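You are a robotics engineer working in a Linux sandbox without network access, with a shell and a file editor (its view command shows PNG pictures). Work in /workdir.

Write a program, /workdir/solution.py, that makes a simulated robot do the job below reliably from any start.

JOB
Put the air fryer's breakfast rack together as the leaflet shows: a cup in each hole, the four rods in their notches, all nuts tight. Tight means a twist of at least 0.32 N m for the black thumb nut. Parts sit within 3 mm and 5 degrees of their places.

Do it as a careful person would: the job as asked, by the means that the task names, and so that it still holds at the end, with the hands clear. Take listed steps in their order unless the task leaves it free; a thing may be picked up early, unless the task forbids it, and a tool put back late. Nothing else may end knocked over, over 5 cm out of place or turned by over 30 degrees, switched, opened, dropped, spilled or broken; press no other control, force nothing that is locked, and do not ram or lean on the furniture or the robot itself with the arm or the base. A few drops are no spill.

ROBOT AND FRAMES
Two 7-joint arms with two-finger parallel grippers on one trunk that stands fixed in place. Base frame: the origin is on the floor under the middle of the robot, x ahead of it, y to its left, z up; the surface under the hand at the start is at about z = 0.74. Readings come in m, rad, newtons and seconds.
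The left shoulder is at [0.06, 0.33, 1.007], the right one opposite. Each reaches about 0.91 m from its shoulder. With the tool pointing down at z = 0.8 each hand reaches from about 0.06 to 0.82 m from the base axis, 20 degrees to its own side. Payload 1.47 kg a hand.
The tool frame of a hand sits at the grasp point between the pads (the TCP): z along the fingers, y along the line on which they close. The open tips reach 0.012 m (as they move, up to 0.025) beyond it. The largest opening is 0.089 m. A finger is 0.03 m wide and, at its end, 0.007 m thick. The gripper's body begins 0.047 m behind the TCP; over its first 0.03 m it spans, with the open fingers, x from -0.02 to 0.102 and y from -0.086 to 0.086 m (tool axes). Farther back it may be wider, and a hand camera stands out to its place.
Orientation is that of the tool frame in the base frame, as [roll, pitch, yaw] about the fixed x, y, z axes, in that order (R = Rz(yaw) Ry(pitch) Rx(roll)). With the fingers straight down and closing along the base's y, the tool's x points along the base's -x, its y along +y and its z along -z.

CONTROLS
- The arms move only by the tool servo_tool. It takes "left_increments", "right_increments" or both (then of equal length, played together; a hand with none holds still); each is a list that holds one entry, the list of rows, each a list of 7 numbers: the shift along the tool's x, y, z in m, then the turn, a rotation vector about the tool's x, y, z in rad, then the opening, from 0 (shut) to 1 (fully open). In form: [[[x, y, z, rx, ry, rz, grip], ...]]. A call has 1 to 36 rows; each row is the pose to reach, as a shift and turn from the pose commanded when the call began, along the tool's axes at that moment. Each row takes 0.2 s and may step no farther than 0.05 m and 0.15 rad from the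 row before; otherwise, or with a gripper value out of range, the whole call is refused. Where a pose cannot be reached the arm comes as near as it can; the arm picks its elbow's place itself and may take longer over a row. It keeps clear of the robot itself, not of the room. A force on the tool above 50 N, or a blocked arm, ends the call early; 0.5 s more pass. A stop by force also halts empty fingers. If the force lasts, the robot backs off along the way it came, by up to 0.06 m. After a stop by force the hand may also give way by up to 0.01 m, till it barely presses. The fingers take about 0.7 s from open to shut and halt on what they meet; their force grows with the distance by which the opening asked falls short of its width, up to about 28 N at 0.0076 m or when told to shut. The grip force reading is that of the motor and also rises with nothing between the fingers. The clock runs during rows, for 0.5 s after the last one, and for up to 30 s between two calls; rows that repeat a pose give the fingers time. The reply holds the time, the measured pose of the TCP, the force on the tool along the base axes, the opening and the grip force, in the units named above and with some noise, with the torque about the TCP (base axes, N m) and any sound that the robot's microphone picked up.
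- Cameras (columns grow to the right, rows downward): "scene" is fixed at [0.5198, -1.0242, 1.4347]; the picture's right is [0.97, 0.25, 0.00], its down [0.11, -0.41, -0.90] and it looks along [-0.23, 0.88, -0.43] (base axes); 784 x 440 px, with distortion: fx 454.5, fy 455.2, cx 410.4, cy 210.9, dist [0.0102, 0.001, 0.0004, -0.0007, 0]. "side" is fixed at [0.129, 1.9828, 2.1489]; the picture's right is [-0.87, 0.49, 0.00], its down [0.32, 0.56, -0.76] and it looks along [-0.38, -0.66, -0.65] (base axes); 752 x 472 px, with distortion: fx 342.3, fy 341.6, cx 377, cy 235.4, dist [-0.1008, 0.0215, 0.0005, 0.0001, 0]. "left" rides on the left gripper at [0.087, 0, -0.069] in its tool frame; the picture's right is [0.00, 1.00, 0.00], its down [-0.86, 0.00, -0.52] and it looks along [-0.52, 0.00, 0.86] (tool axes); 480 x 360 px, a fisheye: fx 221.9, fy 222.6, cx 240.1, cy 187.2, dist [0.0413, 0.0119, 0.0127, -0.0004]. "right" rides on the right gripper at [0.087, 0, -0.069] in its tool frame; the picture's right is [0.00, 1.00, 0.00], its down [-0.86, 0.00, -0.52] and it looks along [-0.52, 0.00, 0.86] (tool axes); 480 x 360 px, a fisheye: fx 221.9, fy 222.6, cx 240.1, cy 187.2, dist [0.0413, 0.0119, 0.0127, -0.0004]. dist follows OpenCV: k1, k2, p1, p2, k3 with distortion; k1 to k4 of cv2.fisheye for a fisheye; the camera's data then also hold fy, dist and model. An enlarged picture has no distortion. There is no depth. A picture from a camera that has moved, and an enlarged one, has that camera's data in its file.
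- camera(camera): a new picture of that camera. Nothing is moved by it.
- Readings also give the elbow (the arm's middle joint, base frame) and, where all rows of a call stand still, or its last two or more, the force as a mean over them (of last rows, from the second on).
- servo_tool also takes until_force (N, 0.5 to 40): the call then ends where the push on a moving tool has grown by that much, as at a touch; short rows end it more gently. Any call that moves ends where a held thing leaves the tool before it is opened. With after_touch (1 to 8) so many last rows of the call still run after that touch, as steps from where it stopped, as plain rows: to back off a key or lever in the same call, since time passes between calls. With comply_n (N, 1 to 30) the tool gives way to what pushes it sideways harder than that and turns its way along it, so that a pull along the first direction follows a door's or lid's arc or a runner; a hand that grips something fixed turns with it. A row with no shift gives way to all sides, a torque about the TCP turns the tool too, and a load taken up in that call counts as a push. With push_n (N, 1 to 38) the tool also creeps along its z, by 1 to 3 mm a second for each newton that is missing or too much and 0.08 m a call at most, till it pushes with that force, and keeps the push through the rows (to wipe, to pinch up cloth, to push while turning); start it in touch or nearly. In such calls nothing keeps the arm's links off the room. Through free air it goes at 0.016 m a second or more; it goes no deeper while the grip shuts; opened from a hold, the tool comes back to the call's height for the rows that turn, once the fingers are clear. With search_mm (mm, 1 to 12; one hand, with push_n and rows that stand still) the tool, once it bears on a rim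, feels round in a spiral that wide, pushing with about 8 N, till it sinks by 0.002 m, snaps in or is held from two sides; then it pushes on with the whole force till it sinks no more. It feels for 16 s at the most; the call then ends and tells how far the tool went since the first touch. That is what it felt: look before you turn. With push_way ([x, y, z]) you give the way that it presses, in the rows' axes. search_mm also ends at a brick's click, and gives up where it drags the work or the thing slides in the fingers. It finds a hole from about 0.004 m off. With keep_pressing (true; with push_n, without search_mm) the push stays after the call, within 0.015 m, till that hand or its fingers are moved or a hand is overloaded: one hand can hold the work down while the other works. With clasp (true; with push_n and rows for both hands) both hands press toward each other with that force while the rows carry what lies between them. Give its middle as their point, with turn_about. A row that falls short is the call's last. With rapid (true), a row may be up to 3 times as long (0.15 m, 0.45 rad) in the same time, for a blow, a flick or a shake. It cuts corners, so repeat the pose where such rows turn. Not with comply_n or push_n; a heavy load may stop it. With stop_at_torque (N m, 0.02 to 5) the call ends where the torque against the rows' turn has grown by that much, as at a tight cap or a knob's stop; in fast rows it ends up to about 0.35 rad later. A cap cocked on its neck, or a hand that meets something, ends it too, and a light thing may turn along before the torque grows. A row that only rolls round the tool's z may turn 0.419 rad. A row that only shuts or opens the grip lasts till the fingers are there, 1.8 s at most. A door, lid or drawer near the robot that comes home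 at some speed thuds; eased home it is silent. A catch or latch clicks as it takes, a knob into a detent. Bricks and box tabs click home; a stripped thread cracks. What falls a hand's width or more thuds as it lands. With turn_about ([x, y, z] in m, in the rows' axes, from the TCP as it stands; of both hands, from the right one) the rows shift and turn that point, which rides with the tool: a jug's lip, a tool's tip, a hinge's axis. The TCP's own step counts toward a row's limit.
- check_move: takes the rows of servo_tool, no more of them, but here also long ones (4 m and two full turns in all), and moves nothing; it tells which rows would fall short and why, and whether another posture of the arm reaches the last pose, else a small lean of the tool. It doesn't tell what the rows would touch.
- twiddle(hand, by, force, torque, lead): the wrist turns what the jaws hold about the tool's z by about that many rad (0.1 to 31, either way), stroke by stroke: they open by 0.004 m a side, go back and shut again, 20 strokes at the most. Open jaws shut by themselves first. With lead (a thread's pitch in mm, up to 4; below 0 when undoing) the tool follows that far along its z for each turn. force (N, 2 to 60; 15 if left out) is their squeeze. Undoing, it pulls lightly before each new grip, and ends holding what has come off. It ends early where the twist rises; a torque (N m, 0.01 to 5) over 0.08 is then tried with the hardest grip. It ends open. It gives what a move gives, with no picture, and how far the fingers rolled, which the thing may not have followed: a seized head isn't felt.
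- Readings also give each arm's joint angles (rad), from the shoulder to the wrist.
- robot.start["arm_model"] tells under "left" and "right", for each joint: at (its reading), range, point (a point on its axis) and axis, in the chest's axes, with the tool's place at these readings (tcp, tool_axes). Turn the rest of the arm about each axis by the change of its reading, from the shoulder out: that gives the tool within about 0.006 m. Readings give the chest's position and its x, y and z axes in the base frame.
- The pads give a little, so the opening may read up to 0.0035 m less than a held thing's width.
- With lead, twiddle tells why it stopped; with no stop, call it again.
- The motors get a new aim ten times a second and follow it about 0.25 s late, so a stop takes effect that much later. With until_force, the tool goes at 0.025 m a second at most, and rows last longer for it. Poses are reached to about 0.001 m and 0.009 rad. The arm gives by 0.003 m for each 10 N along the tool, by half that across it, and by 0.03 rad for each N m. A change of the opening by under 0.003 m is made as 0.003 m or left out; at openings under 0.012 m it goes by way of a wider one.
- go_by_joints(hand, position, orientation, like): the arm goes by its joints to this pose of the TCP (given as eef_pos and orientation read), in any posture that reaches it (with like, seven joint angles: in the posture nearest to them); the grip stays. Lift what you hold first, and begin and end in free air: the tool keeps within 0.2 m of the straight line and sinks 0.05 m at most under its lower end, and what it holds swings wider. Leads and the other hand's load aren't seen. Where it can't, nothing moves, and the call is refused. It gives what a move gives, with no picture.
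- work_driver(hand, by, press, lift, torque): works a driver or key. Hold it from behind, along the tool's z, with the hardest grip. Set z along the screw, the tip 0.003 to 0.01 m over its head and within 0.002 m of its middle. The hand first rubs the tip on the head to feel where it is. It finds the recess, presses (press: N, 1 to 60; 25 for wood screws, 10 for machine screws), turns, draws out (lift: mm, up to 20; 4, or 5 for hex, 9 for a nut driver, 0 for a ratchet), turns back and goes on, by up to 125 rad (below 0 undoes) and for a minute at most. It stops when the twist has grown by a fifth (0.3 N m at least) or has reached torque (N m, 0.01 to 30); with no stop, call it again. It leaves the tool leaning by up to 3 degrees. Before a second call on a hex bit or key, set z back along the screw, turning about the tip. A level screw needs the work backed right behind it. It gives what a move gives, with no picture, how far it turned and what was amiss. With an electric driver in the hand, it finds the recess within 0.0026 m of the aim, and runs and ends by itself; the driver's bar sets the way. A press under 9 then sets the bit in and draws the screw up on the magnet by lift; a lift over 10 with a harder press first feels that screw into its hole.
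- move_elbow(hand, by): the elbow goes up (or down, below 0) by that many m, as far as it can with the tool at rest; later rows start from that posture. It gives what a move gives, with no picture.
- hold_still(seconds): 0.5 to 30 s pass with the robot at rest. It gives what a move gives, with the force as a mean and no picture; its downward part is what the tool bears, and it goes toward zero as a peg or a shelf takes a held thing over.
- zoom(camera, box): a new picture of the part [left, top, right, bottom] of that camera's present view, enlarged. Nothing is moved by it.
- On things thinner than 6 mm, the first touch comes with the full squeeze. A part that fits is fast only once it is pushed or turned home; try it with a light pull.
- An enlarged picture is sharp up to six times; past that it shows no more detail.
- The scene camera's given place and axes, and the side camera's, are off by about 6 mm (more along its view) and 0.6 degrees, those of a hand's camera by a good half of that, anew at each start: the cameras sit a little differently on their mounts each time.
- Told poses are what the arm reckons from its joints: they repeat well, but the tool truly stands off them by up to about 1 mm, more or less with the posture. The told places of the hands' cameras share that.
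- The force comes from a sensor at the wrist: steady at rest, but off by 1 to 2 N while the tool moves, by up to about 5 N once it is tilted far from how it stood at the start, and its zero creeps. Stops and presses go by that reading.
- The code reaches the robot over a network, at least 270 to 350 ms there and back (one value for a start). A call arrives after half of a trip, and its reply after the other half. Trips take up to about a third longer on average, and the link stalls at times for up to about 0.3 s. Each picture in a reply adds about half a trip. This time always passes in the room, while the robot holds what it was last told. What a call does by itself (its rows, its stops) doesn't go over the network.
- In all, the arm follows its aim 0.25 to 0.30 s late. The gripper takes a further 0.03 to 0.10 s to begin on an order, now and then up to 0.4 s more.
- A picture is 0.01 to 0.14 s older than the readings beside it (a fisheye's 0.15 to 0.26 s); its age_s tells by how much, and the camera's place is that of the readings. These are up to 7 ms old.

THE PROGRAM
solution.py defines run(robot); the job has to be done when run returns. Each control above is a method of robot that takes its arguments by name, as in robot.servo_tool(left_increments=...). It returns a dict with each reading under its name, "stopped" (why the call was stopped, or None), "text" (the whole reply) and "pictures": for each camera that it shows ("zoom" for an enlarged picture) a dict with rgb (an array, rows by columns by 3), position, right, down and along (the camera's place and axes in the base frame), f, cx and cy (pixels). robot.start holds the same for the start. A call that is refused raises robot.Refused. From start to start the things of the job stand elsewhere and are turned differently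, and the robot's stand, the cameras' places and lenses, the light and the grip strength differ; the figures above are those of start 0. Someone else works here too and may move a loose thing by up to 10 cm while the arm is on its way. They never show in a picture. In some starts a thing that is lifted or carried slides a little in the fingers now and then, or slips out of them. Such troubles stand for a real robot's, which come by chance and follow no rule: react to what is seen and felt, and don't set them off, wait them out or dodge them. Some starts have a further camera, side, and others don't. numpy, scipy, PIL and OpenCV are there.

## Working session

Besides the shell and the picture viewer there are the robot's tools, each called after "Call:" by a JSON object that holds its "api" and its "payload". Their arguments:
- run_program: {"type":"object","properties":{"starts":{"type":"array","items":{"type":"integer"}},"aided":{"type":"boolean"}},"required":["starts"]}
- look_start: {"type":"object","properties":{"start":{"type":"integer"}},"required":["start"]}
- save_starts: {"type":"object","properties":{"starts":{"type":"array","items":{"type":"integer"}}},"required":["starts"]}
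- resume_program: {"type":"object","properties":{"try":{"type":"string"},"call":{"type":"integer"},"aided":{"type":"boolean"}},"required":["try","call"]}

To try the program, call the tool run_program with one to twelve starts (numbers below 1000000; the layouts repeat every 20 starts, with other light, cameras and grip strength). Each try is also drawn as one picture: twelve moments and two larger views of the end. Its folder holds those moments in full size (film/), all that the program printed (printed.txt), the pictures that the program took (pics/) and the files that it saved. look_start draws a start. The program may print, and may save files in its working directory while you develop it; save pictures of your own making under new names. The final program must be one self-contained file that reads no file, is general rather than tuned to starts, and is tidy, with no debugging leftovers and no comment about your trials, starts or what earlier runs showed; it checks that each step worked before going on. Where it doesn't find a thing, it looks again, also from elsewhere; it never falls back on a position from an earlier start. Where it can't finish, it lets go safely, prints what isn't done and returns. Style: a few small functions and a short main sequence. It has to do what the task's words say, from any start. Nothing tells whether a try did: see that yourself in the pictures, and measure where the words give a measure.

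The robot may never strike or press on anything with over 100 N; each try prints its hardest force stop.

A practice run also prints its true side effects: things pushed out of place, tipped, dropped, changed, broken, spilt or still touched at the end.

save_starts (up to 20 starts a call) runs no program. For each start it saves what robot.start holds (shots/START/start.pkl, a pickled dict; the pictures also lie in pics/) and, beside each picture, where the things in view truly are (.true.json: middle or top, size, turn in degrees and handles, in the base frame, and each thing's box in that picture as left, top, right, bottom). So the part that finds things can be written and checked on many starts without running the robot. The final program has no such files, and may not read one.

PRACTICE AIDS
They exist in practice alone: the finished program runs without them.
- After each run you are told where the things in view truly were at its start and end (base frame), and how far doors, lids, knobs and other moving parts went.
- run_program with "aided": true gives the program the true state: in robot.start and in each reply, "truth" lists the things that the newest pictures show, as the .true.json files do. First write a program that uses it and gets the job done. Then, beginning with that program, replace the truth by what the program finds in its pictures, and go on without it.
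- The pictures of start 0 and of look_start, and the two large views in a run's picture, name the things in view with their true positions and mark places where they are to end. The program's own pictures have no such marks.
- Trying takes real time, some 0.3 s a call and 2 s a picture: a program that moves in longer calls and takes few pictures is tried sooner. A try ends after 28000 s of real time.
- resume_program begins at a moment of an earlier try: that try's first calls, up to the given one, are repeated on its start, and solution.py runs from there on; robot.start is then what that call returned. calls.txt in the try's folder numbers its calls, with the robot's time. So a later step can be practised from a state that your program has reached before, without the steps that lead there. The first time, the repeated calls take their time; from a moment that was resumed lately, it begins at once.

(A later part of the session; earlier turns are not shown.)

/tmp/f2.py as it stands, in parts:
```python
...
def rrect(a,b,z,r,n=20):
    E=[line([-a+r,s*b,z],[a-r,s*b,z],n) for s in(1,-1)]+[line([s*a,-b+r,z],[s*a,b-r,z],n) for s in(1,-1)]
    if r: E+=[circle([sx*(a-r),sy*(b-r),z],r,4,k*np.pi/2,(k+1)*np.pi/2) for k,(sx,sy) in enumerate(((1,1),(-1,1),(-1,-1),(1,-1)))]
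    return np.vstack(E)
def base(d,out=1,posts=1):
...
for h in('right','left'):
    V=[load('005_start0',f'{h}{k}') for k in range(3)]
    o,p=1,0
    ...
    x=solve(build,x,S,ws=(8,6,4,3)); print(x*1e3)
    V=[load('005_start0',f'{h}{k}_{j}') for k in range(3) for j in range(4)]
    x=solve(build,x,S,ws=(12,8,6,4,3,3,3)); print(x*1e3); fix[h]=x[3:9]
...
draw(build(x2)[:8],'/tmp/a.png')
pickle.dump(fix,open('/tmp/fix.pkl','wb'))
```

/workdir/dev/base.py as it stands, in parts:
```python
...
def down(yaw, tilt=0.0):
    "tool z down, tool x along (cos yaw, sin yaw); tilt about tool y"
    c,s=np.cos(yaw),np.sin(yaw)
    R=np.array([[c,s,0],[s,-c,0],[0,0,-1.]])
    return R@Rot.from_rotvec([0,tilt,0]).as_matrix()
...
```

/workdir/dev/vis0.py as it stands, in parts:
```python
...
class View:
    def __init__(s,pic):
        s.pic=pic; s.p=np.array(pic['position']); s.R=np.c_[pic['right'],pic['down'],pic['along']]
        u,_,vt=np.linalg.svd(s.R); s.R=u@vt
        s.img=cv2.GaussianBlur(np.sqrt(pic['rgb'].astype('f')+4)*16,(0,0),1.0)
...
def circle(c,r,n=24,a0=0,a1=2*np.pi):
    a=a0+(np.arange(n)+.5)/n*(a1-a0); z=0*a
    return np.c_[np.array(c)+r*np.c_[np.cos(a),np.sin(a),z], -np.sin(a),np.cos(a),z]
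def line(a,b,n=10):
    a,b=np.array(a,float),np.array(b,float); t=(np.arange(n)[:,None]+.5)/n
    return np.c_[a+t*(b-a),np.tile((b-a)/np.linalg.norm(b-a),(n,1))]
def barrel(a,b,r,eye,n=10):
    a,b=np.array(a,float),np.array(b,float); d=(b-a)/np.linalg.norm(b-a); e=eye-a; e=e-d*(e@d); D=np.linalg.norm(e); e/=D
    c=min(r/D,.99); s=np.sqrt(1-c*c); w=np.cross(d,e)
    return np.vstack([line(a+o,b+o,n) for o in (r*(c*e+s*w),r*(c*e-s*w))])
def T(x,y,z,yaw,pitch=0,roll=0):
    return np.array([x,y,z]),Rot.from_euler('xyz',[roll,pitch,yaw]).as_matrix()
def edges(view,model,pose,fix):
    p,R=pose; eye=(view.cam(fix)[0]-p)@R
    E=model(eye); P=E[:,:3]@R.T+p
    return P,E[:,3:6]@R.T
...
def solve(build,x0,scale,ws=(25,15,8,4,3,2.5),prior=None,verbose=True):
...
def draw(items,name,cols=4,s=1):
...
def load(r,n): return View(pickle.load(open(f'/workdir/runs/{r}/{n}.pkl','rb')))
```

View /tmp/a.png

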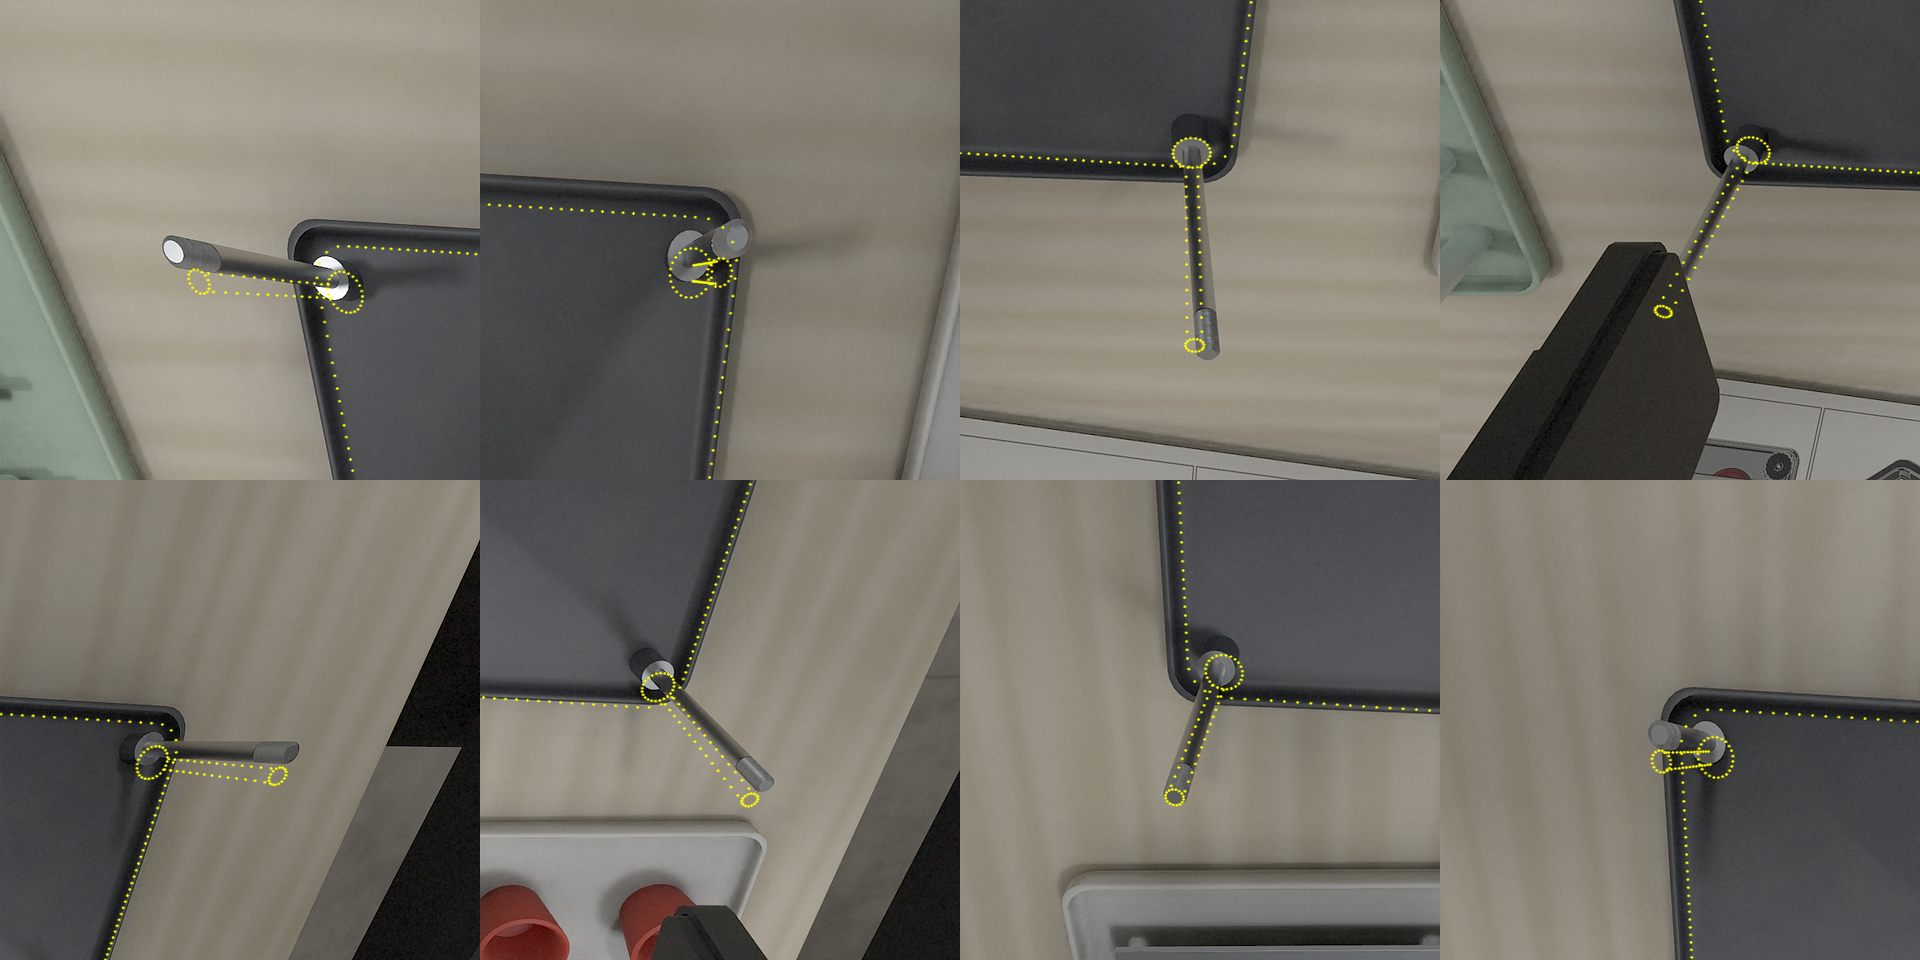

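```bash
cd /workdir; cat > /tmp/f3.py <<'E'
src=open('/tmp/f2.py').read().split('fix={}')[0]; exec(src)
d0=[.092,.06,.018,.0064,.0029,.1,.002,.1067,.0736,.0123,.0112]
fix=pickle.load(open('/tmp/fix.pkl','rb'))
h='left'
V=[load('005_start0',f'{h}{k}') for k in range(3)]
o,p=1,1
def build(x): return [(v,*edges(v,base(d0,o,p),T(x[0],x[1],.74,x[2]),x[3:9]),x[3:9]) for v in V]
S=[.003]*2+[.02]+[.004]*3+[.007]*3
x=solve(build,[.475,.138,np.radians(177.4),0,0.003,0.008,0,0,0],S,ws=(8,6,4,3,3)); print(x*1e3)
V=[load('005_start0',f'{h}{k}_{j}') for k in range(3) for j in range(4)]
x=solve(build,x,S,ws=(12,8,6,4,3,3,3)); print(x*1e3); fix[h]=x[3:9]
pickle.dump(fix,open('/tmp/fix.pkl','wb'))
out=[]
def dims(name,V,h,mk,pose,d,S,ws=(14,10,8,6,4,3,3)):
    f=fix[h]; n=len(pose)
    def build(x): return [(v,*edges(v,mk(x[n:]),T(*x[:n]),f),f) for v in V]
    x=solve(build,[*pose,*d],[.002]*3+[.02]+S,ws=ws); print(name,x*1e3); out.extend(build(x)[:2])
def plate(d):
    A,B,px,py,r,hx,hy,R=d
    return lambda eye: np.vstack([rrect(A,B,0,0)]+[circle([sx*px,sy*py,0],r) for sx in(1,-1) for sy in(1,-1)]+[circle([sx*hx,sy*hy,0],R,40) for sx in(1,0,-1) for sy in(1,-1)])
dims('plate',[load('005_start0',n) for n in('p0','p1','ph0','ph1')]+[load('003_start0',n) for n in('plate_z','plate_z2')],'left',plate,[.55,.415,.757,np.pi/2],[.102,.07,.092,.06,.004,.054,.032,.0205],[.001]*8,ws=(8,6,4,3,3))
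def cup(d):
    R,r,rb=d
    def m(eye):
        a=np.arctan2(eye[1],eye[0])
        return np.vstack([circle([0,0,0],R,60),circle([0,0,0],r,60),circle([0,0,-.03],rb,20,a-1.2,a+1.2)])
    return m
dims('cup',[load('005_start0',n) for n in('c0','c1')]+[load('003_start0','cup_z')],'left',cup,[.425,.415,.774,0],[.0215,.0195,.017],[.001]*3,ws=(8,6,4,3,3))
def frame(d):
    R,r,t,n1,n2,w,dep,wb,low=d
    def m(eye):
        E=[]
        for s in(1,-1):
            E+=[circle([s*.06,0,0],R),circle([s*.06,0,0],r),barrel([s*.06,0,-.002],[s*.06,0,-.06],R,eye)]
            for a,b in((n2+w,.053),(n1+w,n2-w),(0,n1-w)):
                E+=[line([s*a,y,0],[s*b,y,0],4) for y in(t,-t)]
            for c in(n1,n2):
                E+=[line([s*c+e,-t,0],[s*c+e,t,0],3) for e in(w,-w)]+[line([s*c+e,-t,-dep],[s*c+e,t,-dep],3) for e in(wb,-wb)]+[line([s*c-wb,y,-dep],[s*c+wb,y,-dep],4) for y in(t,-t)]
        y=np.sign(eye[1])*t; E+=[line([-.05,y,-low],[.05,y,-low],20)]
        return np.vstack(E)
    return m
dims('frame',[load('004_start0',n) for n in('m1_0','m1_1','m1_2','m0_0','m0_1')]+[load('003_start0',n) for n in('frames_z','frames_z1')],'right',frame,[.573,-.11,.806,np.pi/2],[.0065,.0037,.0015,.0135,.0405,.005,.007,.003,.03],[.001]*8+[.004],ws=(10,8,6,4,3,3))
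def keeper(d):
    A,B,r=d
    return lambda eye: np.vstack([rrect(A,B,0,0)]+[circle([s*.06,0,0],r) for s in(1,-1)])
dims('keeper',[load('004_start0',n) for n in('m2_0','m2_1','m3_0','m3_1')]+[load('003_start0',n) for n in('keep_z','keep_z1')],'right',keeper,[.493,-.11,.76,np.pi/2],[.07,.008,.004],[.001]*3,ws=(8,6,4,3,3))
def rod(d):
    R,L,r,l=d
    def ring(x,r,n=12):
        c=circle([0,0,0],r,n,-1.3,1.3); return c[:,[2,1,0,5,4,3]]+[x,0,0,0,0,0]
    return lambda eye: np.vstack([barrel([-L,0,0],[L,0,0],R,eye,60)]+[np.vstack([barrel([s*(L+.003),0,0],[s*l,0,0],r,eye,5),ring(s*L,R),ring(s*l,r,6)]) for s in(1,-1)])
dims('rod',[load('004_start0',n) for n in('m5_0','m5_1')]+[load('003_start0',n) for n in('rods_z','rods_z1','rods_z2')],'right',rod,[.414,-.155,.758,np.pi/2],[.006,.089,.0025,.099],[.001]*4,ws=(8,6,4,3,3))
draw(out,'/tmp/a.png',cols=4)
E
python3 /tmp/f3.py
```

```text
n 1295 med 0.41 inl 0.82
[ 476.65  138.24 3091.     -1.76    1.75   11.32    6.56    6.82    6.17]
n 1192 med 0.4 inl 0.87
[ 476.58  138.18 3093.8    -1.9     1.14   10.99    3.26    8.22    3.71]
n 1425 med 0.44 inl 0.78
plate [ 551.36  415.66  757.02 1573.41  102.29   70.04   92.31   60.13    3.92   54.09   31.97   20.87]
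n 389 med 0.74 inl 0.61
cup [426.42 415.37 775.15   0.02  20.37  20.37  18.06]
n 816 med 0.47 inl 0.77
frame [ 572.45 -110.06  805.29 1582.41    6.56    3.63    1.55   13.53   40.62    5.13    6.81    2.84   38.25]
n 426 med 0.63 inl 0.67
keeper [ 492.19 -110.21  758.89 1583.07   70.05    7.97    4.05]
n 408 med 0.29 inl 0.91
rod [ 414.1  -154.99  756.86 1580.56    6.05   88.57    2.43   99.1 ]
```

View /tmp/a.png

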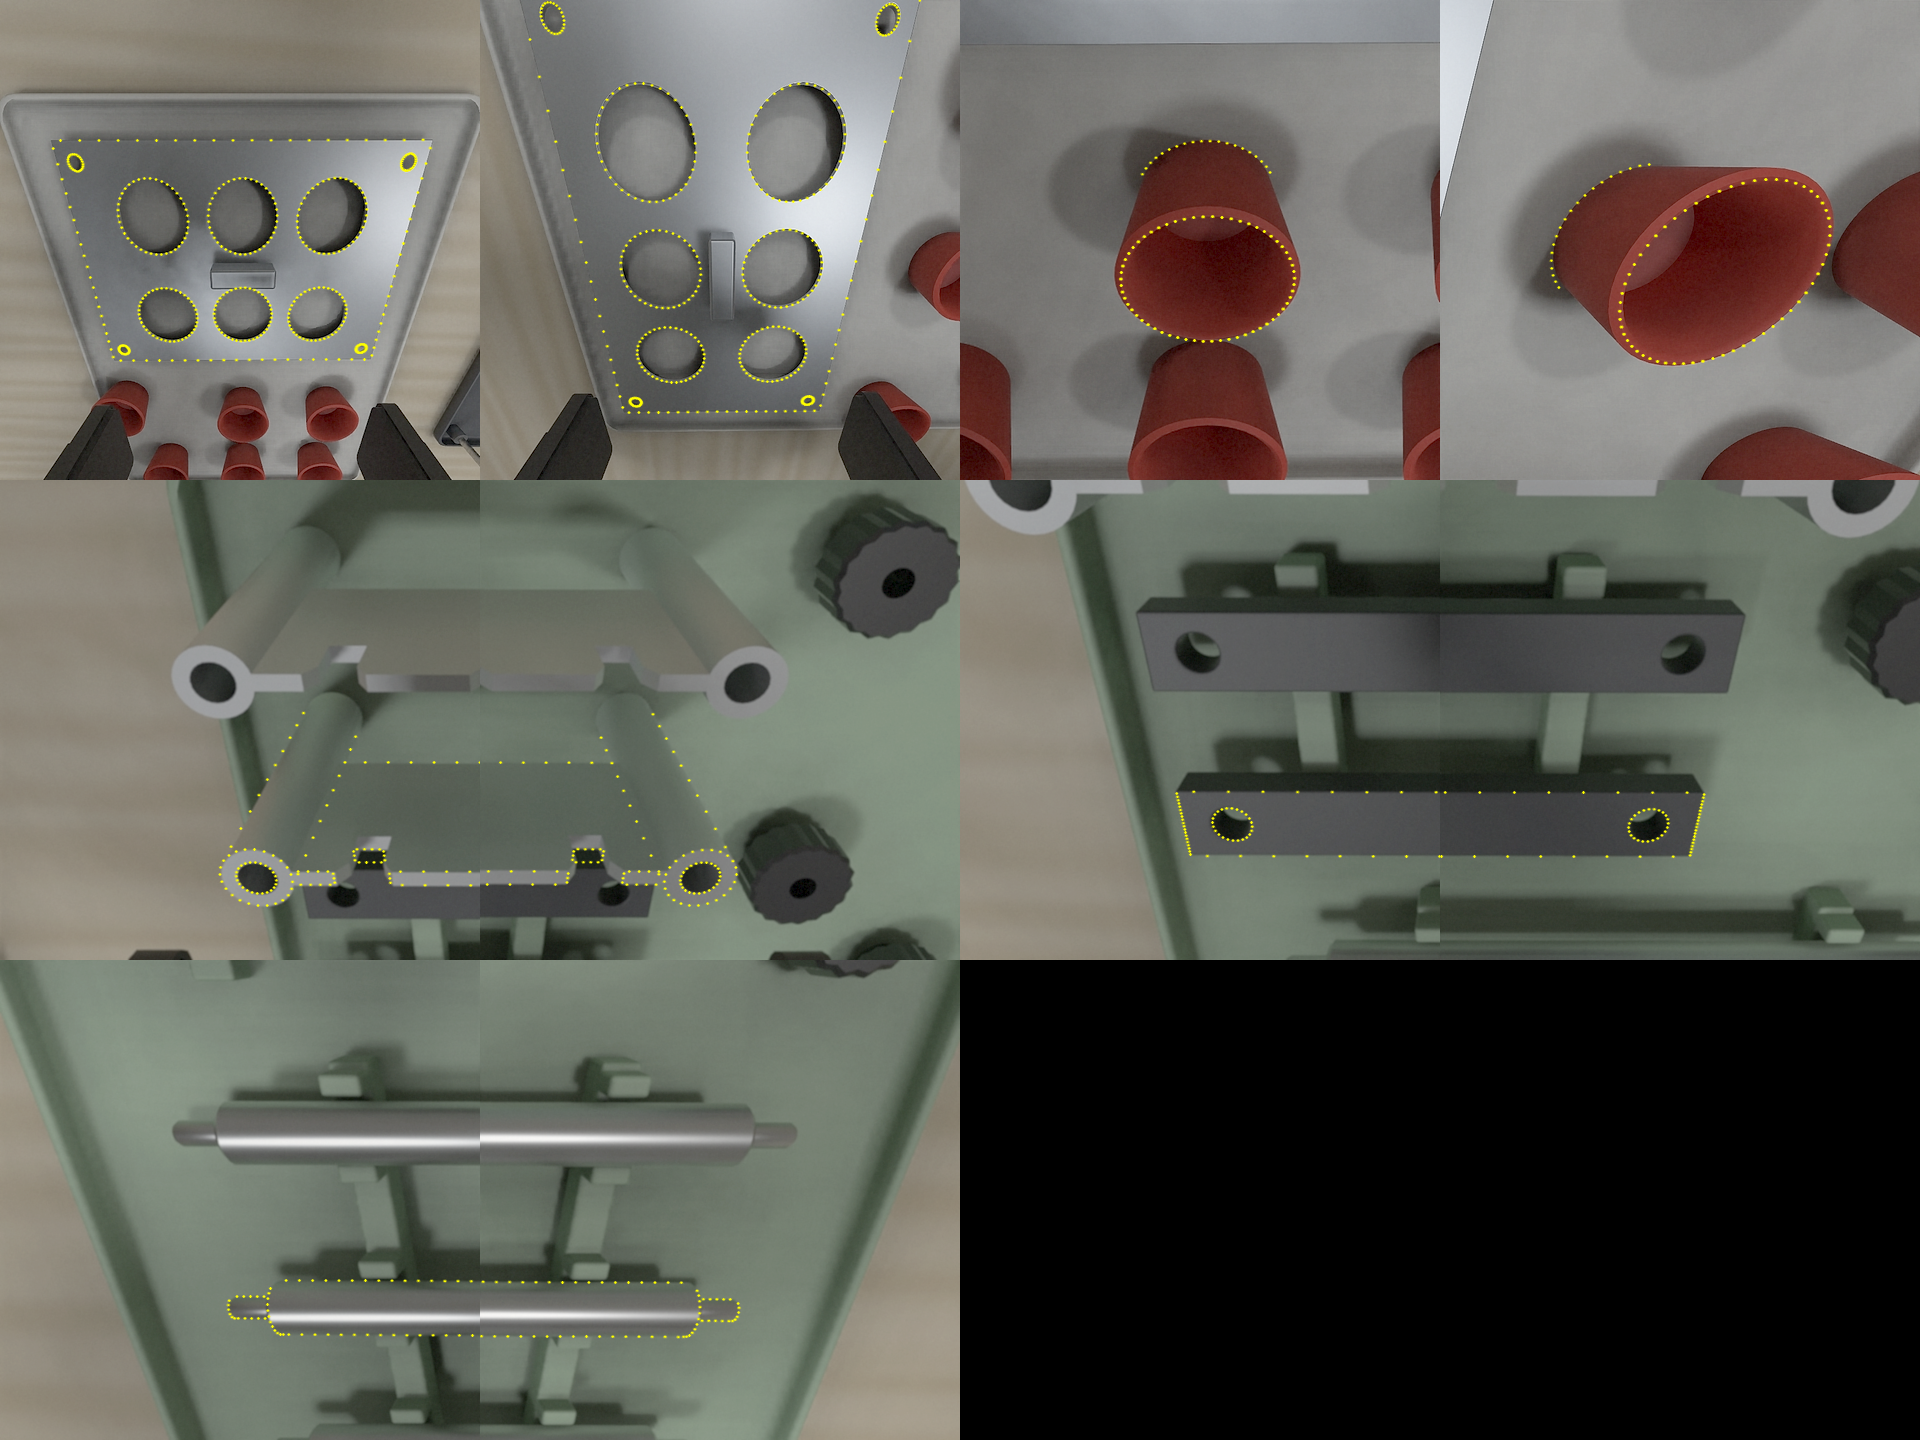

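```bash
mkdir -p /workdir/src; cd /workdir; cat > src/1_geometry.py <<'E'
"""Assembles the air fryer's breakfast rack in the leaflet's order.

Every part is a list of model edges. The hand cameras find a part by matching these edges,
measure how it sits in the fingers, and measure its place on the rack just before it goes in.

Poses are 4 x 4 matrices. A "hand" pose is the tool frame turned over, so that its z points up
and its x toward the camera when the fingers point down. A part's frame has z up, x along its
length and its origin in the middle of its top (a rod's: on its axis).
"""
from dataclasses import dataclass
from typing import Callable

import cv2
import numpy as np
from scipy.optimize import least_squares
from scipy.spatial.transform import Rotation

TABLE = 0.74
POST_X, POST_Y = 0.092, 0.060
PLATE_TOP, CUP_TOP, ROD_AXIS, FRAME_TOP, KEEPER_TOP, POST_TOP = 0.020, 0.034, 0.0765, 0.082, 0.090, 0.100
POSTS = [(POST_X, POST_Y), (-POST_X, -POST_Y), (POST_X, -POST_Y), (-POST_X, POST_Y)]
CUP_HOLES = [(x, y) for x in (0.0, 0.054, -0.054) for y in (0.032, -0.032)]
NOTCHES = (-0.0405, -0.0135, 0.0135, 0.0405)
MAX_GAP = 0.0888


class Trouble(Exception):
    """A step went wrong."""


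# ---------------------------------------------------------------- poses

def pose(x=0.0, y=0.0, z=0.0, yaw=0.0, pitch=0.0, roll=0.0):
    matrix = np.eye(4)
    matrix[:3, :3] = Rotation.from_euler("xyz", [roll, pitch, yaw]).as_matrix()
    matrix[:3, 3] = x, y, z
    return matrix


def twist(vector):
    """The pose made of a shift and a rotation vector."""
    matrix = pose(*vector[:3])
    matrix[:3, :3] = Rotation.from_rotvec(vector[3:]).as_matrix()
    return matrix


def untwist(matrix):
    return np.r_[matrix[:3, 3], Rotation.from_matrix(matrix[:3, :3]).as_rotvec()]


def apply(matrix, points):
    return np.asarray(points) @ matrix[:3, :3].T + matrix[:3, 3]


def heading(matrix):
    return np.arctan2(matrix[1, 0], matrix[0, 0])


def wrap(angle, period=2 * np.pi):
    return (angle + period / 2) % period - period / 2


def apart(a, b):
    """The level distance of two poses."""
    return np.linalg.norm(a[:2, 3] - b[:2, 3])


inv = np.linalg.inv
FLIP = pose(roll=np.pi)

E
cat > src/2_shapes.py <<'E'
# ---------------------------------------------------------------- shapes
# An edge sample is [point, tangent, shade]. Shade is 1 where the tangent's left side (the inside
# of a loop) is the darker one, and 0 where that isn't known. "eye" is the camera in the part's frame.

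def arc(centre, radius, count, shade=0, middle=0.0, half=np.pi):
    angle = middle + half * ((2 * np.arange(count) + 1) / count - 1)
    cos, sin, zero = np.cos(angle), np.sin(angle), np.zeros(count)
    return np.c_[centre + radius * np.c_[cos, sin, zero], -sin, cos, zero, zero + shade]


def line(start, end, count, shade=0):
    span = np.subtract(end, start)
    points = start + (np.arange(count)[:, None] + 0.5) / count * span
    return np.c_[points, np.tile([*span / np.linalg.norm(span), shade], (count, 1))]


def outline(half_x, half_y, z, count, shade=0, corner=0.0):
    x, y = half_x - corner, half_y - corner
    short = max(6, int(count * half_y / half_x))
    edges = [line((s * x, s * half_y, z), (-s * x, s * half_y, z), count, shade) for s in (1, -1)]
    edges += [line((s * half_x, -s * y, z), (s * half_x, s * y, z), short, shade) for s in (1, -1)]
    if corner:
        edges += [arc((sx * x, sy * y, z), corner, 3, shade, np.arctan2(sy, sx), np.pi / 4)
                  for sx in (1, -1) for sy in (1, -1)]
    return np.vstack(edges)


def barrel(eye, start, end, radius, count):
    """The two contour lines of a cylinder."""
    axis = np.subtract(end, start) / np.linalg.norm(np.subtract(end, start))
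    toward = eye - start - axis * ((eye - start) @ axis)
    distance = np.linalg.norm(toward) + 1e-9
    cos = min(radius / distance, 0.99)
    side = np.sqrt(1 - cos ** 2) * np.cross(axis, toward)
    shifts = [radius / distance * (cos * toward + s * side) for s in (1, -1)]
    return np.vstack([line(start + shift, end + shift, count) for shift in shifts])


def cone(eye, top, bottom, height, count, shade=0):
    """The contour of an upright cone with these radii, and the near side of its rim."""
    toward = np.arctan2(eye[1], eye[0])
    half = np.arccos(min((top + (top - bottom) * eye[2] / height) / (np.hypot(*eye[:2]) + 1e-9), 1.0))
    edges = [arc((0, 0, 0), top, count, shade, toward + np.pi, np.pi - half)]
    if half > 0.4:
        edges += [arc((0, 0, -height), bottom, count * 2 // 3, shade, toward, half),
                  arc((0, 0, 0), top, count // 2, 0, toward, half)]
        for angle in (toward + half, toward - half):
            way = np.array([np.cos(angle), np.sin(angle), 0])
            edges.append(line(top * way, bottom * way - (0, 0, height), count // 4))
    return np.vstack(edges)


def post_edges(eye, x, y, low):
    return np.vstack([arc((x, y, POST_TOP), 0.002, 14),
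                      barrel(eye, (x, y, low + 0.002), (x, y, POST_TOP - 0.001), 0.003,
                             int(5 + 200 * (POST_TOP - low)))])


def rim_edges(eye):
    return outline(0.1067, 0.0736, 0.0123, 30, 1, 0.011)


def base_edges(eye):
    collars = [arc((x, y, 0.0182), 0.0064, 20) for x, y in POSTS]
    return np.vstack([rim_edges(eye), *collars, *(post_edges(eye, x, y, 0.03) for x, y in POSTS)])


def plate_edges(eye):
    return np.vstack([outline(0.102, 0.070, 0, 30), *(arc((x, y, 0), 0.0039, 14) for x, y in POSTS),
                      *(arc((x, y, 0), 0.0208, 32) for x, y in CUP_HOLES)])


def cup_edges(eye):
    return np.vstack([cone(eye, 0.0218, 0.018, 0.030, 36), arc((0, 0, 0), 0.0198, 30, 1)])


def frame_edges(eye):
    edges = []
    for s in (1, -1):
        x = s * POST_Y
        edges += [arc((x, 0, 0), 0.0065, 24), arc((x, 0, 0), 0.0036, 20, 1),
                  barrel(eye, (x, 0, -0.003), (x, 0, -0.061), 0.0065, 8)]
        if np.hypot(eye[0] - x, eye[1]) > 0.012:
            edges.append(arc((x, 0, -0.062), 0.0065, 8, 0, np.arctan2(eye[1], eye[0] - x), 1.1))
        for start, end in ((0.0, 0.0083), (0.0187, 0.0353), (0.0457, 0.053)):
            edges += [line((s * start, y, 0), (s * end, y, 0), int(400 * (end - start))) for y in (0.0015, -0.0015)]
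    edges += [line((x + s, -0.0012, 0), (x + s, 0.0012, 0), 2) for x in NOTCHES for s in (0.0051, -0.0051)]
    return np.vstack(edges)


def rod_edges(eye):
    edges = [barrel(eye, (-0.087, 0, 0), (0.087, 0, 0), 0.006, 30)]
    toward = np.arctan2(eye[1], eye[2])
    for s in (1, -1):
        edges.append(barrel(eye, (s * 0.091, 0, 0), (s * 0.098, 0, 0), 0.0025, 5))
        for x, radius, count in ((0.0885, 0.006, 14), (0.099, 0.0025, 8)):
            edges.append(arc((0, 0, s * x), radius, count, 0, toward, 1.2)[:, [2, 1, 0, 5, 4, 3, 6]])
    return np.vstack(edges)


def keeper_edges(eye):
    return np.vstack([outline(0.070, 0.008, 0, 30), *(arc((x, 0, 0), 0.004, 24) for x in (POST_Y, -POST_Y))])


def nut_edges(eye):
    return np.vstack([cone(eye, 0.0116, 0.0116, 0.010, 32, 1), arc((0, 0, 0), 0.003, 20, 1)])


def block(x, y, z):
    """A box from its three spans, as its two far corners; it hides what lies behind it."""
    return np.sort(np.array([x, y, z], float), axis=1).T


def tip_reach(gap):
    """How far the fingertips reach beyond the grasp point."""
    return np.interp(gap, [0, 0.013, 0.027, 0.044, 0.062, MAX_GAP], [0.0243, 0.025, 0.025, 0.0235, 0.0206, 0.012])


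def gripper_blocks(gap):
    tip, face = -tip_reach(gap), gap / 2
    blocks = [block((-0.03, 0.024), (-0.06, 0.06), (0.044, 0.06))]
    for s in (1, -1):
        blocks += [block((-0.016, 0.016), (s * (face - 0.0005), s * (face + 0.008)), (tip - 0.001, tip + 0.04)),
                   block((-0.009, 0.009), (s * face, s * (face + 0.014)), (tip + 0.006, tip + 0.045)),
                   block((-0.015, 0.015), (s * face, s * (face + 0.04)), (tip + 0.04, 0.06))]
    return blocks

E
cat > src/3_vision.py <<'E'
# ---------------------------------------------------------------- vision

def camera_pose(picture):
    matrix = pose(*picture["position"])
    axes = np.c_[picture["right"], picture["down"], picture["along"]]
    matrix[:3, :3] = Rotation.from_matrix(axes).as_matrix()
    return matrix


def pixels(lens, points):
    """Where points, given in the camera's frame, show in its picture."""
    flat, depth = points[..., :2], np.maximum(points[..., 2:], 1e-4)
    if lens.get("model") == "fisheye":
        radius = np.linalg.norm(flat, axis=-1, keepdims=True) + 1e-12
        angle = np.arctan2(radius, depth)
        flat = flat / radius * angle * np.polyval([*lens["dist"][::-1], 1], angle ** 2)
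    else:
        flat = flat / depth
    return flat * (lens["f"], lens.get("fy", lens["f"])) + (lens["cx"], lens["cy"])


def gradients(image):
    """The colour gradients along x and y, and the strength from which one counts as an edge."""
    smooth = cv2.GaussianBlur(16 * np.sqrt(image.astype(np.float32) + 4), (0, 0), 0.9)
    gx, gy = (cv2.Sobel(smooth, -1, dx, 1 - dx, scale=1 / 8) for dx in (1, 0))
    grain = np.sqrt((gx ** 2 + gy ** 2).sum(axis=2))[image.max(axis=2) > 0]
    return gx, gy, float(np.clip(1.5 * np.median(grain), 0.8, 3.0)) if grain.size else 3.0


def edge_maps(gx, gy, floor, spread):
    """Edge strength from 0 to 1: 16 maps by the way that it gets lighter, then 8 for either way."""
    xx, xy, yy = (gx * gx).sum(axis=2), (gx * gy).sum(axis=2), (gy * gy).sum(axis=2)
    light_x, light_y = gx.sum(axis=2), gy.sum(axis=2)
    kernel = cv2.getStructuringElement(cv2.MORPH_ELLIPSE, (2 * spread + 1,) * 2)
    maps = np.empty((24, *xx.shape), np.float32)
    for k in range(8):
        cos, sin = np.float32(np.cos(k * np.pi / 8)), np.float32(np.sin(k * np.pi / 8))
        across = np.maximum(cos * cos * xx + 2 * cos * sin * xy + sin * sin * yy, 0)
        edge = np.maximum(np.sqrt(across) - np.sqrt(np.maximum(xx + yy - across, 0)) - floor / 2, 0)
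        edge /= edge + 2 * floor
        rising = cos * light_x + sin * light_y > 0
        for index, strength in ((k, edge * rising), (k + 8, edge * ~rising), (k + 16, edge)):
            maps[index] = cv2.GaussianBlur(cv2.dilate(strength, kernel), (0, 0), 0.6 * spread)
    return maps


def map_index(normal, shade):
    way = np.round(np.arctan2(normal[:, 1], normal[:, 0]) * 8 / np.pi).astype(int)
    return np.where(shade > 0, way % 16, 16 + way % 8)


class View:
    """A picture with its camera's pose, and the boxes that hide things in it."""

    def __init__(self, picture, camera, screens=()):
        self.picture, self.camera, self.screens = picture, camera, list(screens)
        self.gx, self.gy, self.floor = gradients(picture["rgb"])
        self.size = np.array(self.gx.shape[1::-1])

    def project(self, place, points):
        return pixels(self.picture, apply(inv(self.camera) @ place, points))

    def hidden(self, points):
        """Which points of the base frame lie behind a box."""
        hidden = np.zeros(len(points), bool)
        for place, blocks in self.screens:
            eye = apply(inv(place), self.camera[:3, 3])
            rays = apply(inv(place), points) - eye + 1e-12
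            crossing = (np.array(blocks) - eye)[:, :, None] / rays
            enter, leave = crossing.min(axis=1).max(axis=2), crossing.max(axis=1).min(axis=2)
            hidden |= ((enter < leave) & (leave > 0) & (enter < 0.995)).any(axis=0)
        return hidden

    def edges(self, shape, place):
        """A shape's visible edge samples: their points, pixels, normals in the picture and shades."""
        edges = shape(apply(inv(place), self.camera[:3, 3]))
        at = self.project(place, edges[:, :3])
        tangent = self.project(place, edges[:, :3] + 1e-5 * edges[:, 3:6]) - at
        normal = tangent[:, ::-1] * (-1, 1) / (np.linalg.norm(tangent, axis=1, keepdims=True) + 1e-12)
        shown = ((at > 3) & (at < self.size - 4)).all(axis=1) & ~self.hidden(apply(place, edges[:, :3]))
        return edges[shown, :3], at[shown], normal[shown], edges[shown, 6]

    def scale(self, place, points):
        """Pixels to the metre at these points."""
        return self.picture["f"] / np.median(apply(inv(self.camera) @ place, points)[:, 2])

    def match(self, at, normal, shade, window):
        """How far along each normal the picture has its edge, and how sure that edge is."""
        steps = np.arange(-round(2 * window) - 2, round(2 * window) + 3) / 2
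        slope = 0
        for aside in (-1.5, 0, 1.5):
            grid = (at + aside * normal[:, ::-1] * (1, -1))[:, None] + steps[:, None] * normal[:, None]
            gx, gy = (cv2.remap(g, grid.astype(np.float32), None, cv2.INTER_LINEAR) for g in (self.gx, self.gy))
            slope = slope + (gx * normal[:, None, :1] + gy * normal[:, None, 1:]) / 3
        strength = np.linalg.norm(slope, axis=2) * ((slope.sum(axis=2) > 0) | (shade[:, None] == 0))
        middle = strength[:, 2:-2]
        peak = (middle > strength[:, 1:-3]) & (middle >= strength[:, 3:-1]) & (middle > self.floor)
        sureness = peak * middle / (middle + 3 * self.floor)
        best = np.argmax(sureness * np.exp(-0.8 * (steps[2:-2] / window) ** 2), axis=1)
        rows = np.arange(len(at))
        before, top, after = (strength[rows, best + k] for k in (0, 2, 4))
        fine = np.clip((after - before) / np.maximum(2 * (2 * top - before - after), 1e-6), -0.5, 0.5)
        return steps[best + 2] + fine, sureness[rows, best]


def refine(views, shape, start, prior, slack, windows):
    """Pulls a shape's edges onto those of the views. Returns its pose and the share that matches."""
    place, share = start, 0.0
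    for window in windows:
        rows = []
        for view in views:
            points, at, normal, shade = view.edges(shape, place)
            if len(points):
                scale = view.scale(place, points)
                reach = np.clip(window * scale, 2.5, 25)
                moves = [((view.project(place @ twist(1e-5 * way), points) - at) * normal).sum(axis=1) / 1e-5
                         for way in np.eye(6)]
                rows.append(np.c_[(*moves, *view.match(at, normal, shade, reach),
                                   np.tile([max(0.6, reach / 4), 0.8 + 0.00015 * scale], (len(at), 1)))])
        if sum(map(len, rows)) < 12:
            return start, 0.0
        rows = np.vstack(rows)
        slopes, (offset, sureness, soft, near) = rows[:, :6] * slack, rows[:, 6:].T
        strayed, step = untwist(inv(prior) @ place) / slack, np.zeros(6)
        for _ in range(5):
            weight = 0.15 * sureness / soft ** 2 / (1 + ((offset - slopes @ step) / soft) ** 2)
            step = np.linalg.solve(slopes.T * weight @ slopes + np.eye(6), slopes.T * weight @ offset - strayed)
        place = place @ twist(step * slack)
        share = np.mean((sureness > 0) & (abs(offset - slopes @ step) < near))
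    return place, share


def fit(views, shape, guess, slack, tries=4):
    """The best pose of a shape within the slack (3 shifts, 3 turns, in its axes) round a guess."""
    slack = np.maximum(slack, 1e-6)
    trials = np.random.default_rng(0).uniform(-1, 1, (5000, 6)) * slack
    trials[:1500] *= np.linspace(0, 0.6, 1500)[:, None]
    turns = Rotation.from_rotvec(trials[:, 3:]).as_matrix()
    score, grain = np.zeros(len(trials)), max(slack[:3].max() / 8, 0.0004)
    for view in views:
        points, _, normal, shade = (a[::2] for a in view.edges(shape, guess))
        if len(points):
            maps = edge_maps(view.gx, view.gy, view.floor, int(np.clip(grain * view.scale(guess, points), 1, 12)))
            at = view.project(guess, points @ turns.transpose(0, 2, 1) + trials[:, None, :3])
            at = np.clip(at + 0.5, 0, view.size - 1).astype(int)
            score += maps[map_index(normal, shade), at[..., 1], at[..., 0]].sum(axis=1)
    fits = []
    for _ in range(tries):
        best = trials[np.argmax(score)]
        score[(abs(trials - best)[:, :3].max(axis=1) < 2 * grain)] -= score.max() * 0.1
        windows = np.r_[2.0, 1.5, 1.0, 0.7] * grain
        fits.append(refine(views, shape, guess @ twist(best), guess, slack, [*windows, 0.0005, 0.0004, 0.0003]))
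    return max(fits, key=lambda found: found[1])


def scan(view, shape, level, middle, span, yaws, paint=None):
    """Searches a level plane for a shape. Returns (score, pose) of its likeliest places."""
    cell, half = 0.0012, int(span / 0.0012) + 100
    grid = (np.arange(2 * half + 1) - half) * cell
    x, y = np.meshgrid(middle[0] + grid, middle[1] - grid)
    at = view.project(np.eye(4), np.dstack([x, y, np.full_like(x, TABLE + level)])).astype(np.float32)
    image = cv2.remap(view.picture["rgb"], at, None, cv2.INTER_LINEAR)
    maps = edge_maps(*gradients(image), 1)
    edges = shape(np.array([0, 0, 10.0]))
    edges = edges[(abs(edges[:, 5]) < 0.1) & (abs(edges[:, 2] - edges[0, 2]) < 0.0065)]
    size = 2 * half + 1 - 200
    best, best_yaw = np.zeros((2, size, size), np.float32)
    for yaw in yaws:
        points, tangent = (apply(pose(yaw=yaw), part)[:, :2] * (1, -1) for part in (edges[:, :3], edges[:, 3:6]))
        index = map_index(tangent[:, ::-1] * (-1, 1), edges[:, 6])
        score = np.zeros((size, size), np.float32)
        for k, (column, row) in zip(index, np.round(points / cell).astype(int) + 100):
            score += maps[k, row:row + size, column:column + size]
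        best_yaw[score > best] = yaw
        best = np.maximum(best, score)
    best /= len(edges)
    if paint:
        best *= paint(image.astype(np.float32))[100:-100, 100:-100]
    rows, columns = np.nonzero((best >= cv2.dilate(best, np.ones((17, 17)))) & (best > 0.1))
    found = [(best[r, c], pose(x[0, c + 100], y[r + 100, 0], TABLE + level, best_yaw[r, c])) for r, c in zip(rows, columns)]
    return sorted(found, key=lambda hit: -hit[0])[:12]

E
cat > dev/lib.py <<'E'
import pickle,glob,sys,time,json
for f in sorted(glob.glob('/workdir/src/[1-3]_*.py')): exec(open(f).read())
np.set_printoptions(precision=2,suppress=True,linewidth=170)
def overlay(view,items,gamma=.6):
    im=np.ascontiguousarray((255*(view.picture['rgb']/255.)**gamma).astype('uint8'))
    for shape,place in items:
        pts,at,n,sh=view.edges(shape,place)
        if not len(at): continue
        off,s=view.match(at,n,sh,3)
        for q,o,w in zip(at,off,s): cv2.circle(im,(int(q[0]*8),int(q[1]*8)),7,(0,255,0) if w>0 and abs(o)<1.3 else (255,60,255),-1,cv2.LINE_AA,3)
    return im
def sheet(ims,name,cols=4):
    w=max(i.shape[1] for i in ims); h=max(i.shape[0] for i in ims)
    W=np.zeros((h*((len(ims)+cols-1)//cols),w*cols,3),'uint8')
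    for k,i in enumerate(ims): W[k//cols*h:k//cols*h+i.shape[0],k%cols*w:k%cols*w+i.shape[1]]=i
    cv2.imwrite(name,W[...,::-1])
def truth(s):
    th={}
    for f in glob.glob(f'/workdir/shots/{s}/pics/*.true.json'):
        for t in json.load(open(f))['things']: th[(t['name'],tuple(t['centre']))]=t
    return list(th.values())
E
cat > /tmp/t1.py <<'E'
exec(open('/workdir/dev/lib.py').read())
Y=np.arange(0,np.pi,np.radians(2))
for s in range(0,20,3):
    d=pickle.load(open(f'/workdir/shots/{s}/start.pkl','rb')); th=truth(s)
    for name,h,shape,level,mid,yaws in (('rack base','left',rim_edges,0.0123,(.5,.1),Y),('cup plate','left',plate_edges,.017,(.5,.35),Y),('egg cup','left',cup_edges,.034,(.4,.38),[0]),('side frame','right',frame_edges,.066,(.5,-.17),Y),('keeper bar','right',keeper_edges,.019,(.5,-.17),Y),('sausage rod','right',rod_edges,.017,(.45,-.17),Y),('nut','right',nut_edges,.016,(.5,-.25),[0])):
        pic=d['pictures'][h]; v=View(pic,camera_pose(pic)); t=time.time()
        c=scan(v,shape,level,mid,.22,yaws); C=np.array([t['centre'][:2] for t in th if t['name']==name] or [[9,9]])
        print(s,name,'%.1fs'%(time.time()-t),' '.join('%.2f%s'%(sc,'*' if np.linalg.norm(C-p[:2,3],axis=1).min()<.013 else '') for sc,p in c[:9]))
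E
python3 /tmp/t1.py
```

```text
Traceback (most recent call last):
  File "/tmp/t1.py", line 7, in <module>
    c=scan(v,shape,level,mid,.22,yaws); C=np.array([t['centre'][:2] for t in th if t['name']==name] or [[9,9]])
  File "<string>", line 173, in scan
ValueError: operands could not be broadcast together with shapes (367,367) (367,366) (367,367) 
```

```bash
cd /workdir; python3 - <<'E'
s=open('src/3_vision.py').read()
a=s.index('def scan(')
s=s[:a]+'''def scan(view, shape, level, middle, span, yaws, paint=None):
    """Searches a level plane for a shape. Returns (score, pose) of its likeliest places."""
    edges = shape(np.array([0, 0, 10.0]))
    edges = edges[(abs(edges[:, 5]) < 0.1) & (abs(edges[:, 2] - edges[0, 2]) < 0.0065)]
    cell = 0.0012
    half, border = int(span / cell), int(np.hypot(edges[:, 0], edges[:, 1]).max() / cell) + 2
    grid = np.arange(-half - border, half + border + 1) * cell
    x, y = np.meshgrid(middle[0] + grid, middle[1] - grid)
    at = view.project(np.eye(4), np.dstack([x, y, np.full_like(x, TABLE + level)])).astype(np.float32)
    image = cv2.remap(view.picture["rgb"], at, None, cv2.INTER_LINEAR)
    maps, size, inner = edge_maps(*gradients(image), 1), 2 * half + 1, np.s_[border:-border, border:-border]
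    best, best_yaw = np.zeros((2, size, size), np.float32)
    for yaw in yaws:
        points, tangent = (apply(pose(yaw=yaw), part)[:, :2] * (1, -1) for part in (edges[:, :3], edges[:, 3:6]))
        index = map_index(tangent[:, ::-1] * (-1, 1), edges[:, 6])
        score = np.zeros((size, size), np.float32)
        for k, (column, row) in zip(index, np.round(points / cell).astype(int) + border):
            score += maps[k, row:row + size, column:column + size]
        best_yaw[score > best] = yaw
        best = np.maximum(best, score)
    best *= (paint(image.astype(np.float32))[inner] if paint else 1) / len(edges)
    peaks = (best >= cv2.dilate(best, np.ones((17, 17)))) & (best > 0.1)
    hits = sorted(zip(best[peaks], x[inner][peaks], y[inner][peaks], best_yaw[peaks]), reverse=True)
    return [(score, pose(x, y, TABLE + level, yaw)) for score, x, y, yaw in hits[:12]]

'''
open('src/3_vision.py','w').write(s)
E
python3 /tmp/t1.py
```

```text
0 rack base 0.4s 0.47* 0.47* 0.38 0.36 0.35 0.34 0.34 0.34 0.34
0 cup plate 0.9s 0.48* 0.31 0.29 0.27 0.26 0.26 0.26 0.25 0.24
0 egg cup 0.0s 0.77* 0.76* 0.76* 0.75* 0.74* 0.73* 0.56* 0.50 0.41
0 side frame 0.5s 0.40 0.39 0.38 0.38 0.37 0.36 0.36 0.36 0.36
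0 keeper bar 0.4s 0.54* 0.50* 0.43 0.42 0.42 0.41 0.41 0.41 0.40
0 sausage rod 0.3s 0.58* 0.58* 0.56* 0.53 0.53 0.53* 0.53 0.53 0.52
0 nut 0.0s 0.65 0.61 0.58 0.54 0.41 0.39 0.39 0.36 0.26
3 rack base 0.4s 0.80* 0.40 0.37 0.34 0.34 0.34 0.33 0.33 0.31
3 cup plate 0.9s 0.40* 0.29 0.26 0.25 0.24 0.23 0.22 0.22 0.22
3 egg cup 0.0s 0.78* 0.77* 0.73* 0.69* 0.68* 0.66* 0.33 0.31 0.29
3 side frame 0.5s 0.42* 0.40 0.39* 0.39 0.39 0.37 0.36 0.36 0.36
3 keeper bar 0.3s 0.51* 0.50* 0.39 0.37 0.36* 0.36 0.36 0.35 0.35
3 sausage rod 0.3s 0.56* 0.50* 0.49* 0.49* 0.49 0.47 0.47 0.46 0.44
3 nut 0.0s 0.63 0.59 0.55 0.55 0.36 0.30 0.28 0.26 0.25
6 rack base 0.3s 0.58* 0.52 0.47 0.39 0.36 0.36 0.34 0.33 0.33
6 cup plate 0.9s 0.50* 0.33 0.30 0.28 0.27 0.27 0.27 0.26 0.25
6 egg cup 0.0s 0.74* 0.73* 0.73* 0.72* 0.72* 0.72* 0.55 0.55 0.54
6 side frame 0.4s 0.61* 0.54* 0.47 0.44 0.43 0.43 0.43 0.43 0.42
6 keeper bar 0.3s 0.64* 0.60* 0.48 0.47 0.44 0.44 0.44 0.44 0.43
6 sausage rod 0.3s 0.73 0.71 0.71 0.65* 0.64 0.63* 0.63 0.59* 0.58*
6 nut 0.0s 0.72 0.66 0.61 0.60 0.51 0.39 0.37 0.35 0.34
9 rack base 0.4s 0.73* 0.37 0.34 0.34 0.33 0.32 0.25 0.23 0.22
9 cup plate 0.8s 0.40* 0.28 0.24 0.23 0.23 0.22 0.22 0.22 0.22
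9 egg cup 0.0s 0.75* 0.74* 0.69* 0.69* 0.69* 0.67* 0.35 0.33 0.31
9 side frame 0.4s 0.63* 0.56* 0.46 0.43 0.43 0.43 0.43 0.42 0.41
9 keeper bar 0.3s 0.66* 0.59* 0.49 0.49 0.46 0.44 0.44 0.43 0.43
9 sausage rod 0.3s 0.65* 0.64* 0.60* 0.60* 0.55 0.55 0.55 0.52 0.52
9 nut 0.0s 0.72 0.64 0.62 0.62 0.39 0.38 0.38 0.35 0.35
12 rack base 0.4s 0.76* 0.42 0.34 0.32 0.32 0.32 0.31 0.28 0.25
12 cup plate 0.9s 0.36* 0.29 0.26 0.25 0.25 0.24 0.24 0.23 0.23
12 egg cup 0.0s 0.76* 0.75* 0.71* 0.68* 0.66* 0.65* 0.26 0.24 0.24
12 side frame 0.5s 0.60* 0.49* 0.43 0.43 0.42 0.41 0.41 0.41 0.39
12 keeper bar 0.3s 0.60* 0.54* 0.44 0.43 0.42 0.42 0.41 0.41 0.41
12 sausage rod 0.3s 0.58* 0.57* 0.54* 0.53* 0.48 0.48 0.47 0.47 0.47
12 nut 0.0s 0.68 0.61 0.54 0.53 0.49 0.42 0.38 0.36 0.34
15 rack base 0.4s 0.71* 0.61 0.38 0.35 0.35 0.35 0.35 0.34 0.32
15 cup plate 0.9s 0.48* 0.33 0.28 0.27 0.27 0.27 0.27 0.27 0.27
15 egg cup 0.0s 0.77* 0.76* 0.76* 0.74* 0.73* 0.71* 0.34 0.33 0.30
15 side frame 0.5s 0.47* 0.44* 0.42 0.41 0.41 0.40 0.39 0.39 0.39
15 keeper bar 0.3s 0.63* 0.58* 0.45 0.45 0.44 0.44 0.43 0.43 0.42
15 sausage rod 0.3s 0.63* 0.62* 0.58 0.57 0.57* 0.55 0.54 0.53 0.53
15 nut 0.0s 0.63 0.59 0.53 0.52 0.52 0.49 0.49 0.41 0.40
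18 rack base 0.4s 0.76* 0.33 0.32 0.32 0.31 0.24 0.24 0.23 0.23
18 cup plate 0.9s 0.44* 0.33 0.27 0.26 0.26 0.25 0.25 0.25 0.25
18 egg cup 0.0s 0.74* 0.74* 0.71* 0.71* 0.68* 0.67* 0.54 0.33 0.31
18 side frame 0.5s 0.60* 0.55* 0.47 0.44 0.42 0.42 0.42 0.42 0.42
18 keeper bar 0.4s 0.65* 0.56* 0.48 0.48 0.44 0.44 0.43 0.41 0.41
18 sausage rod 0.3s 0.66* 0.62* 0.61* 0.58* 0.56 0.55 0.55 0.55 0.53
18 nut 0.0s 0.72 0.72 0.65 0.61 0.50 0.45 0.43 0.42 0.40
```

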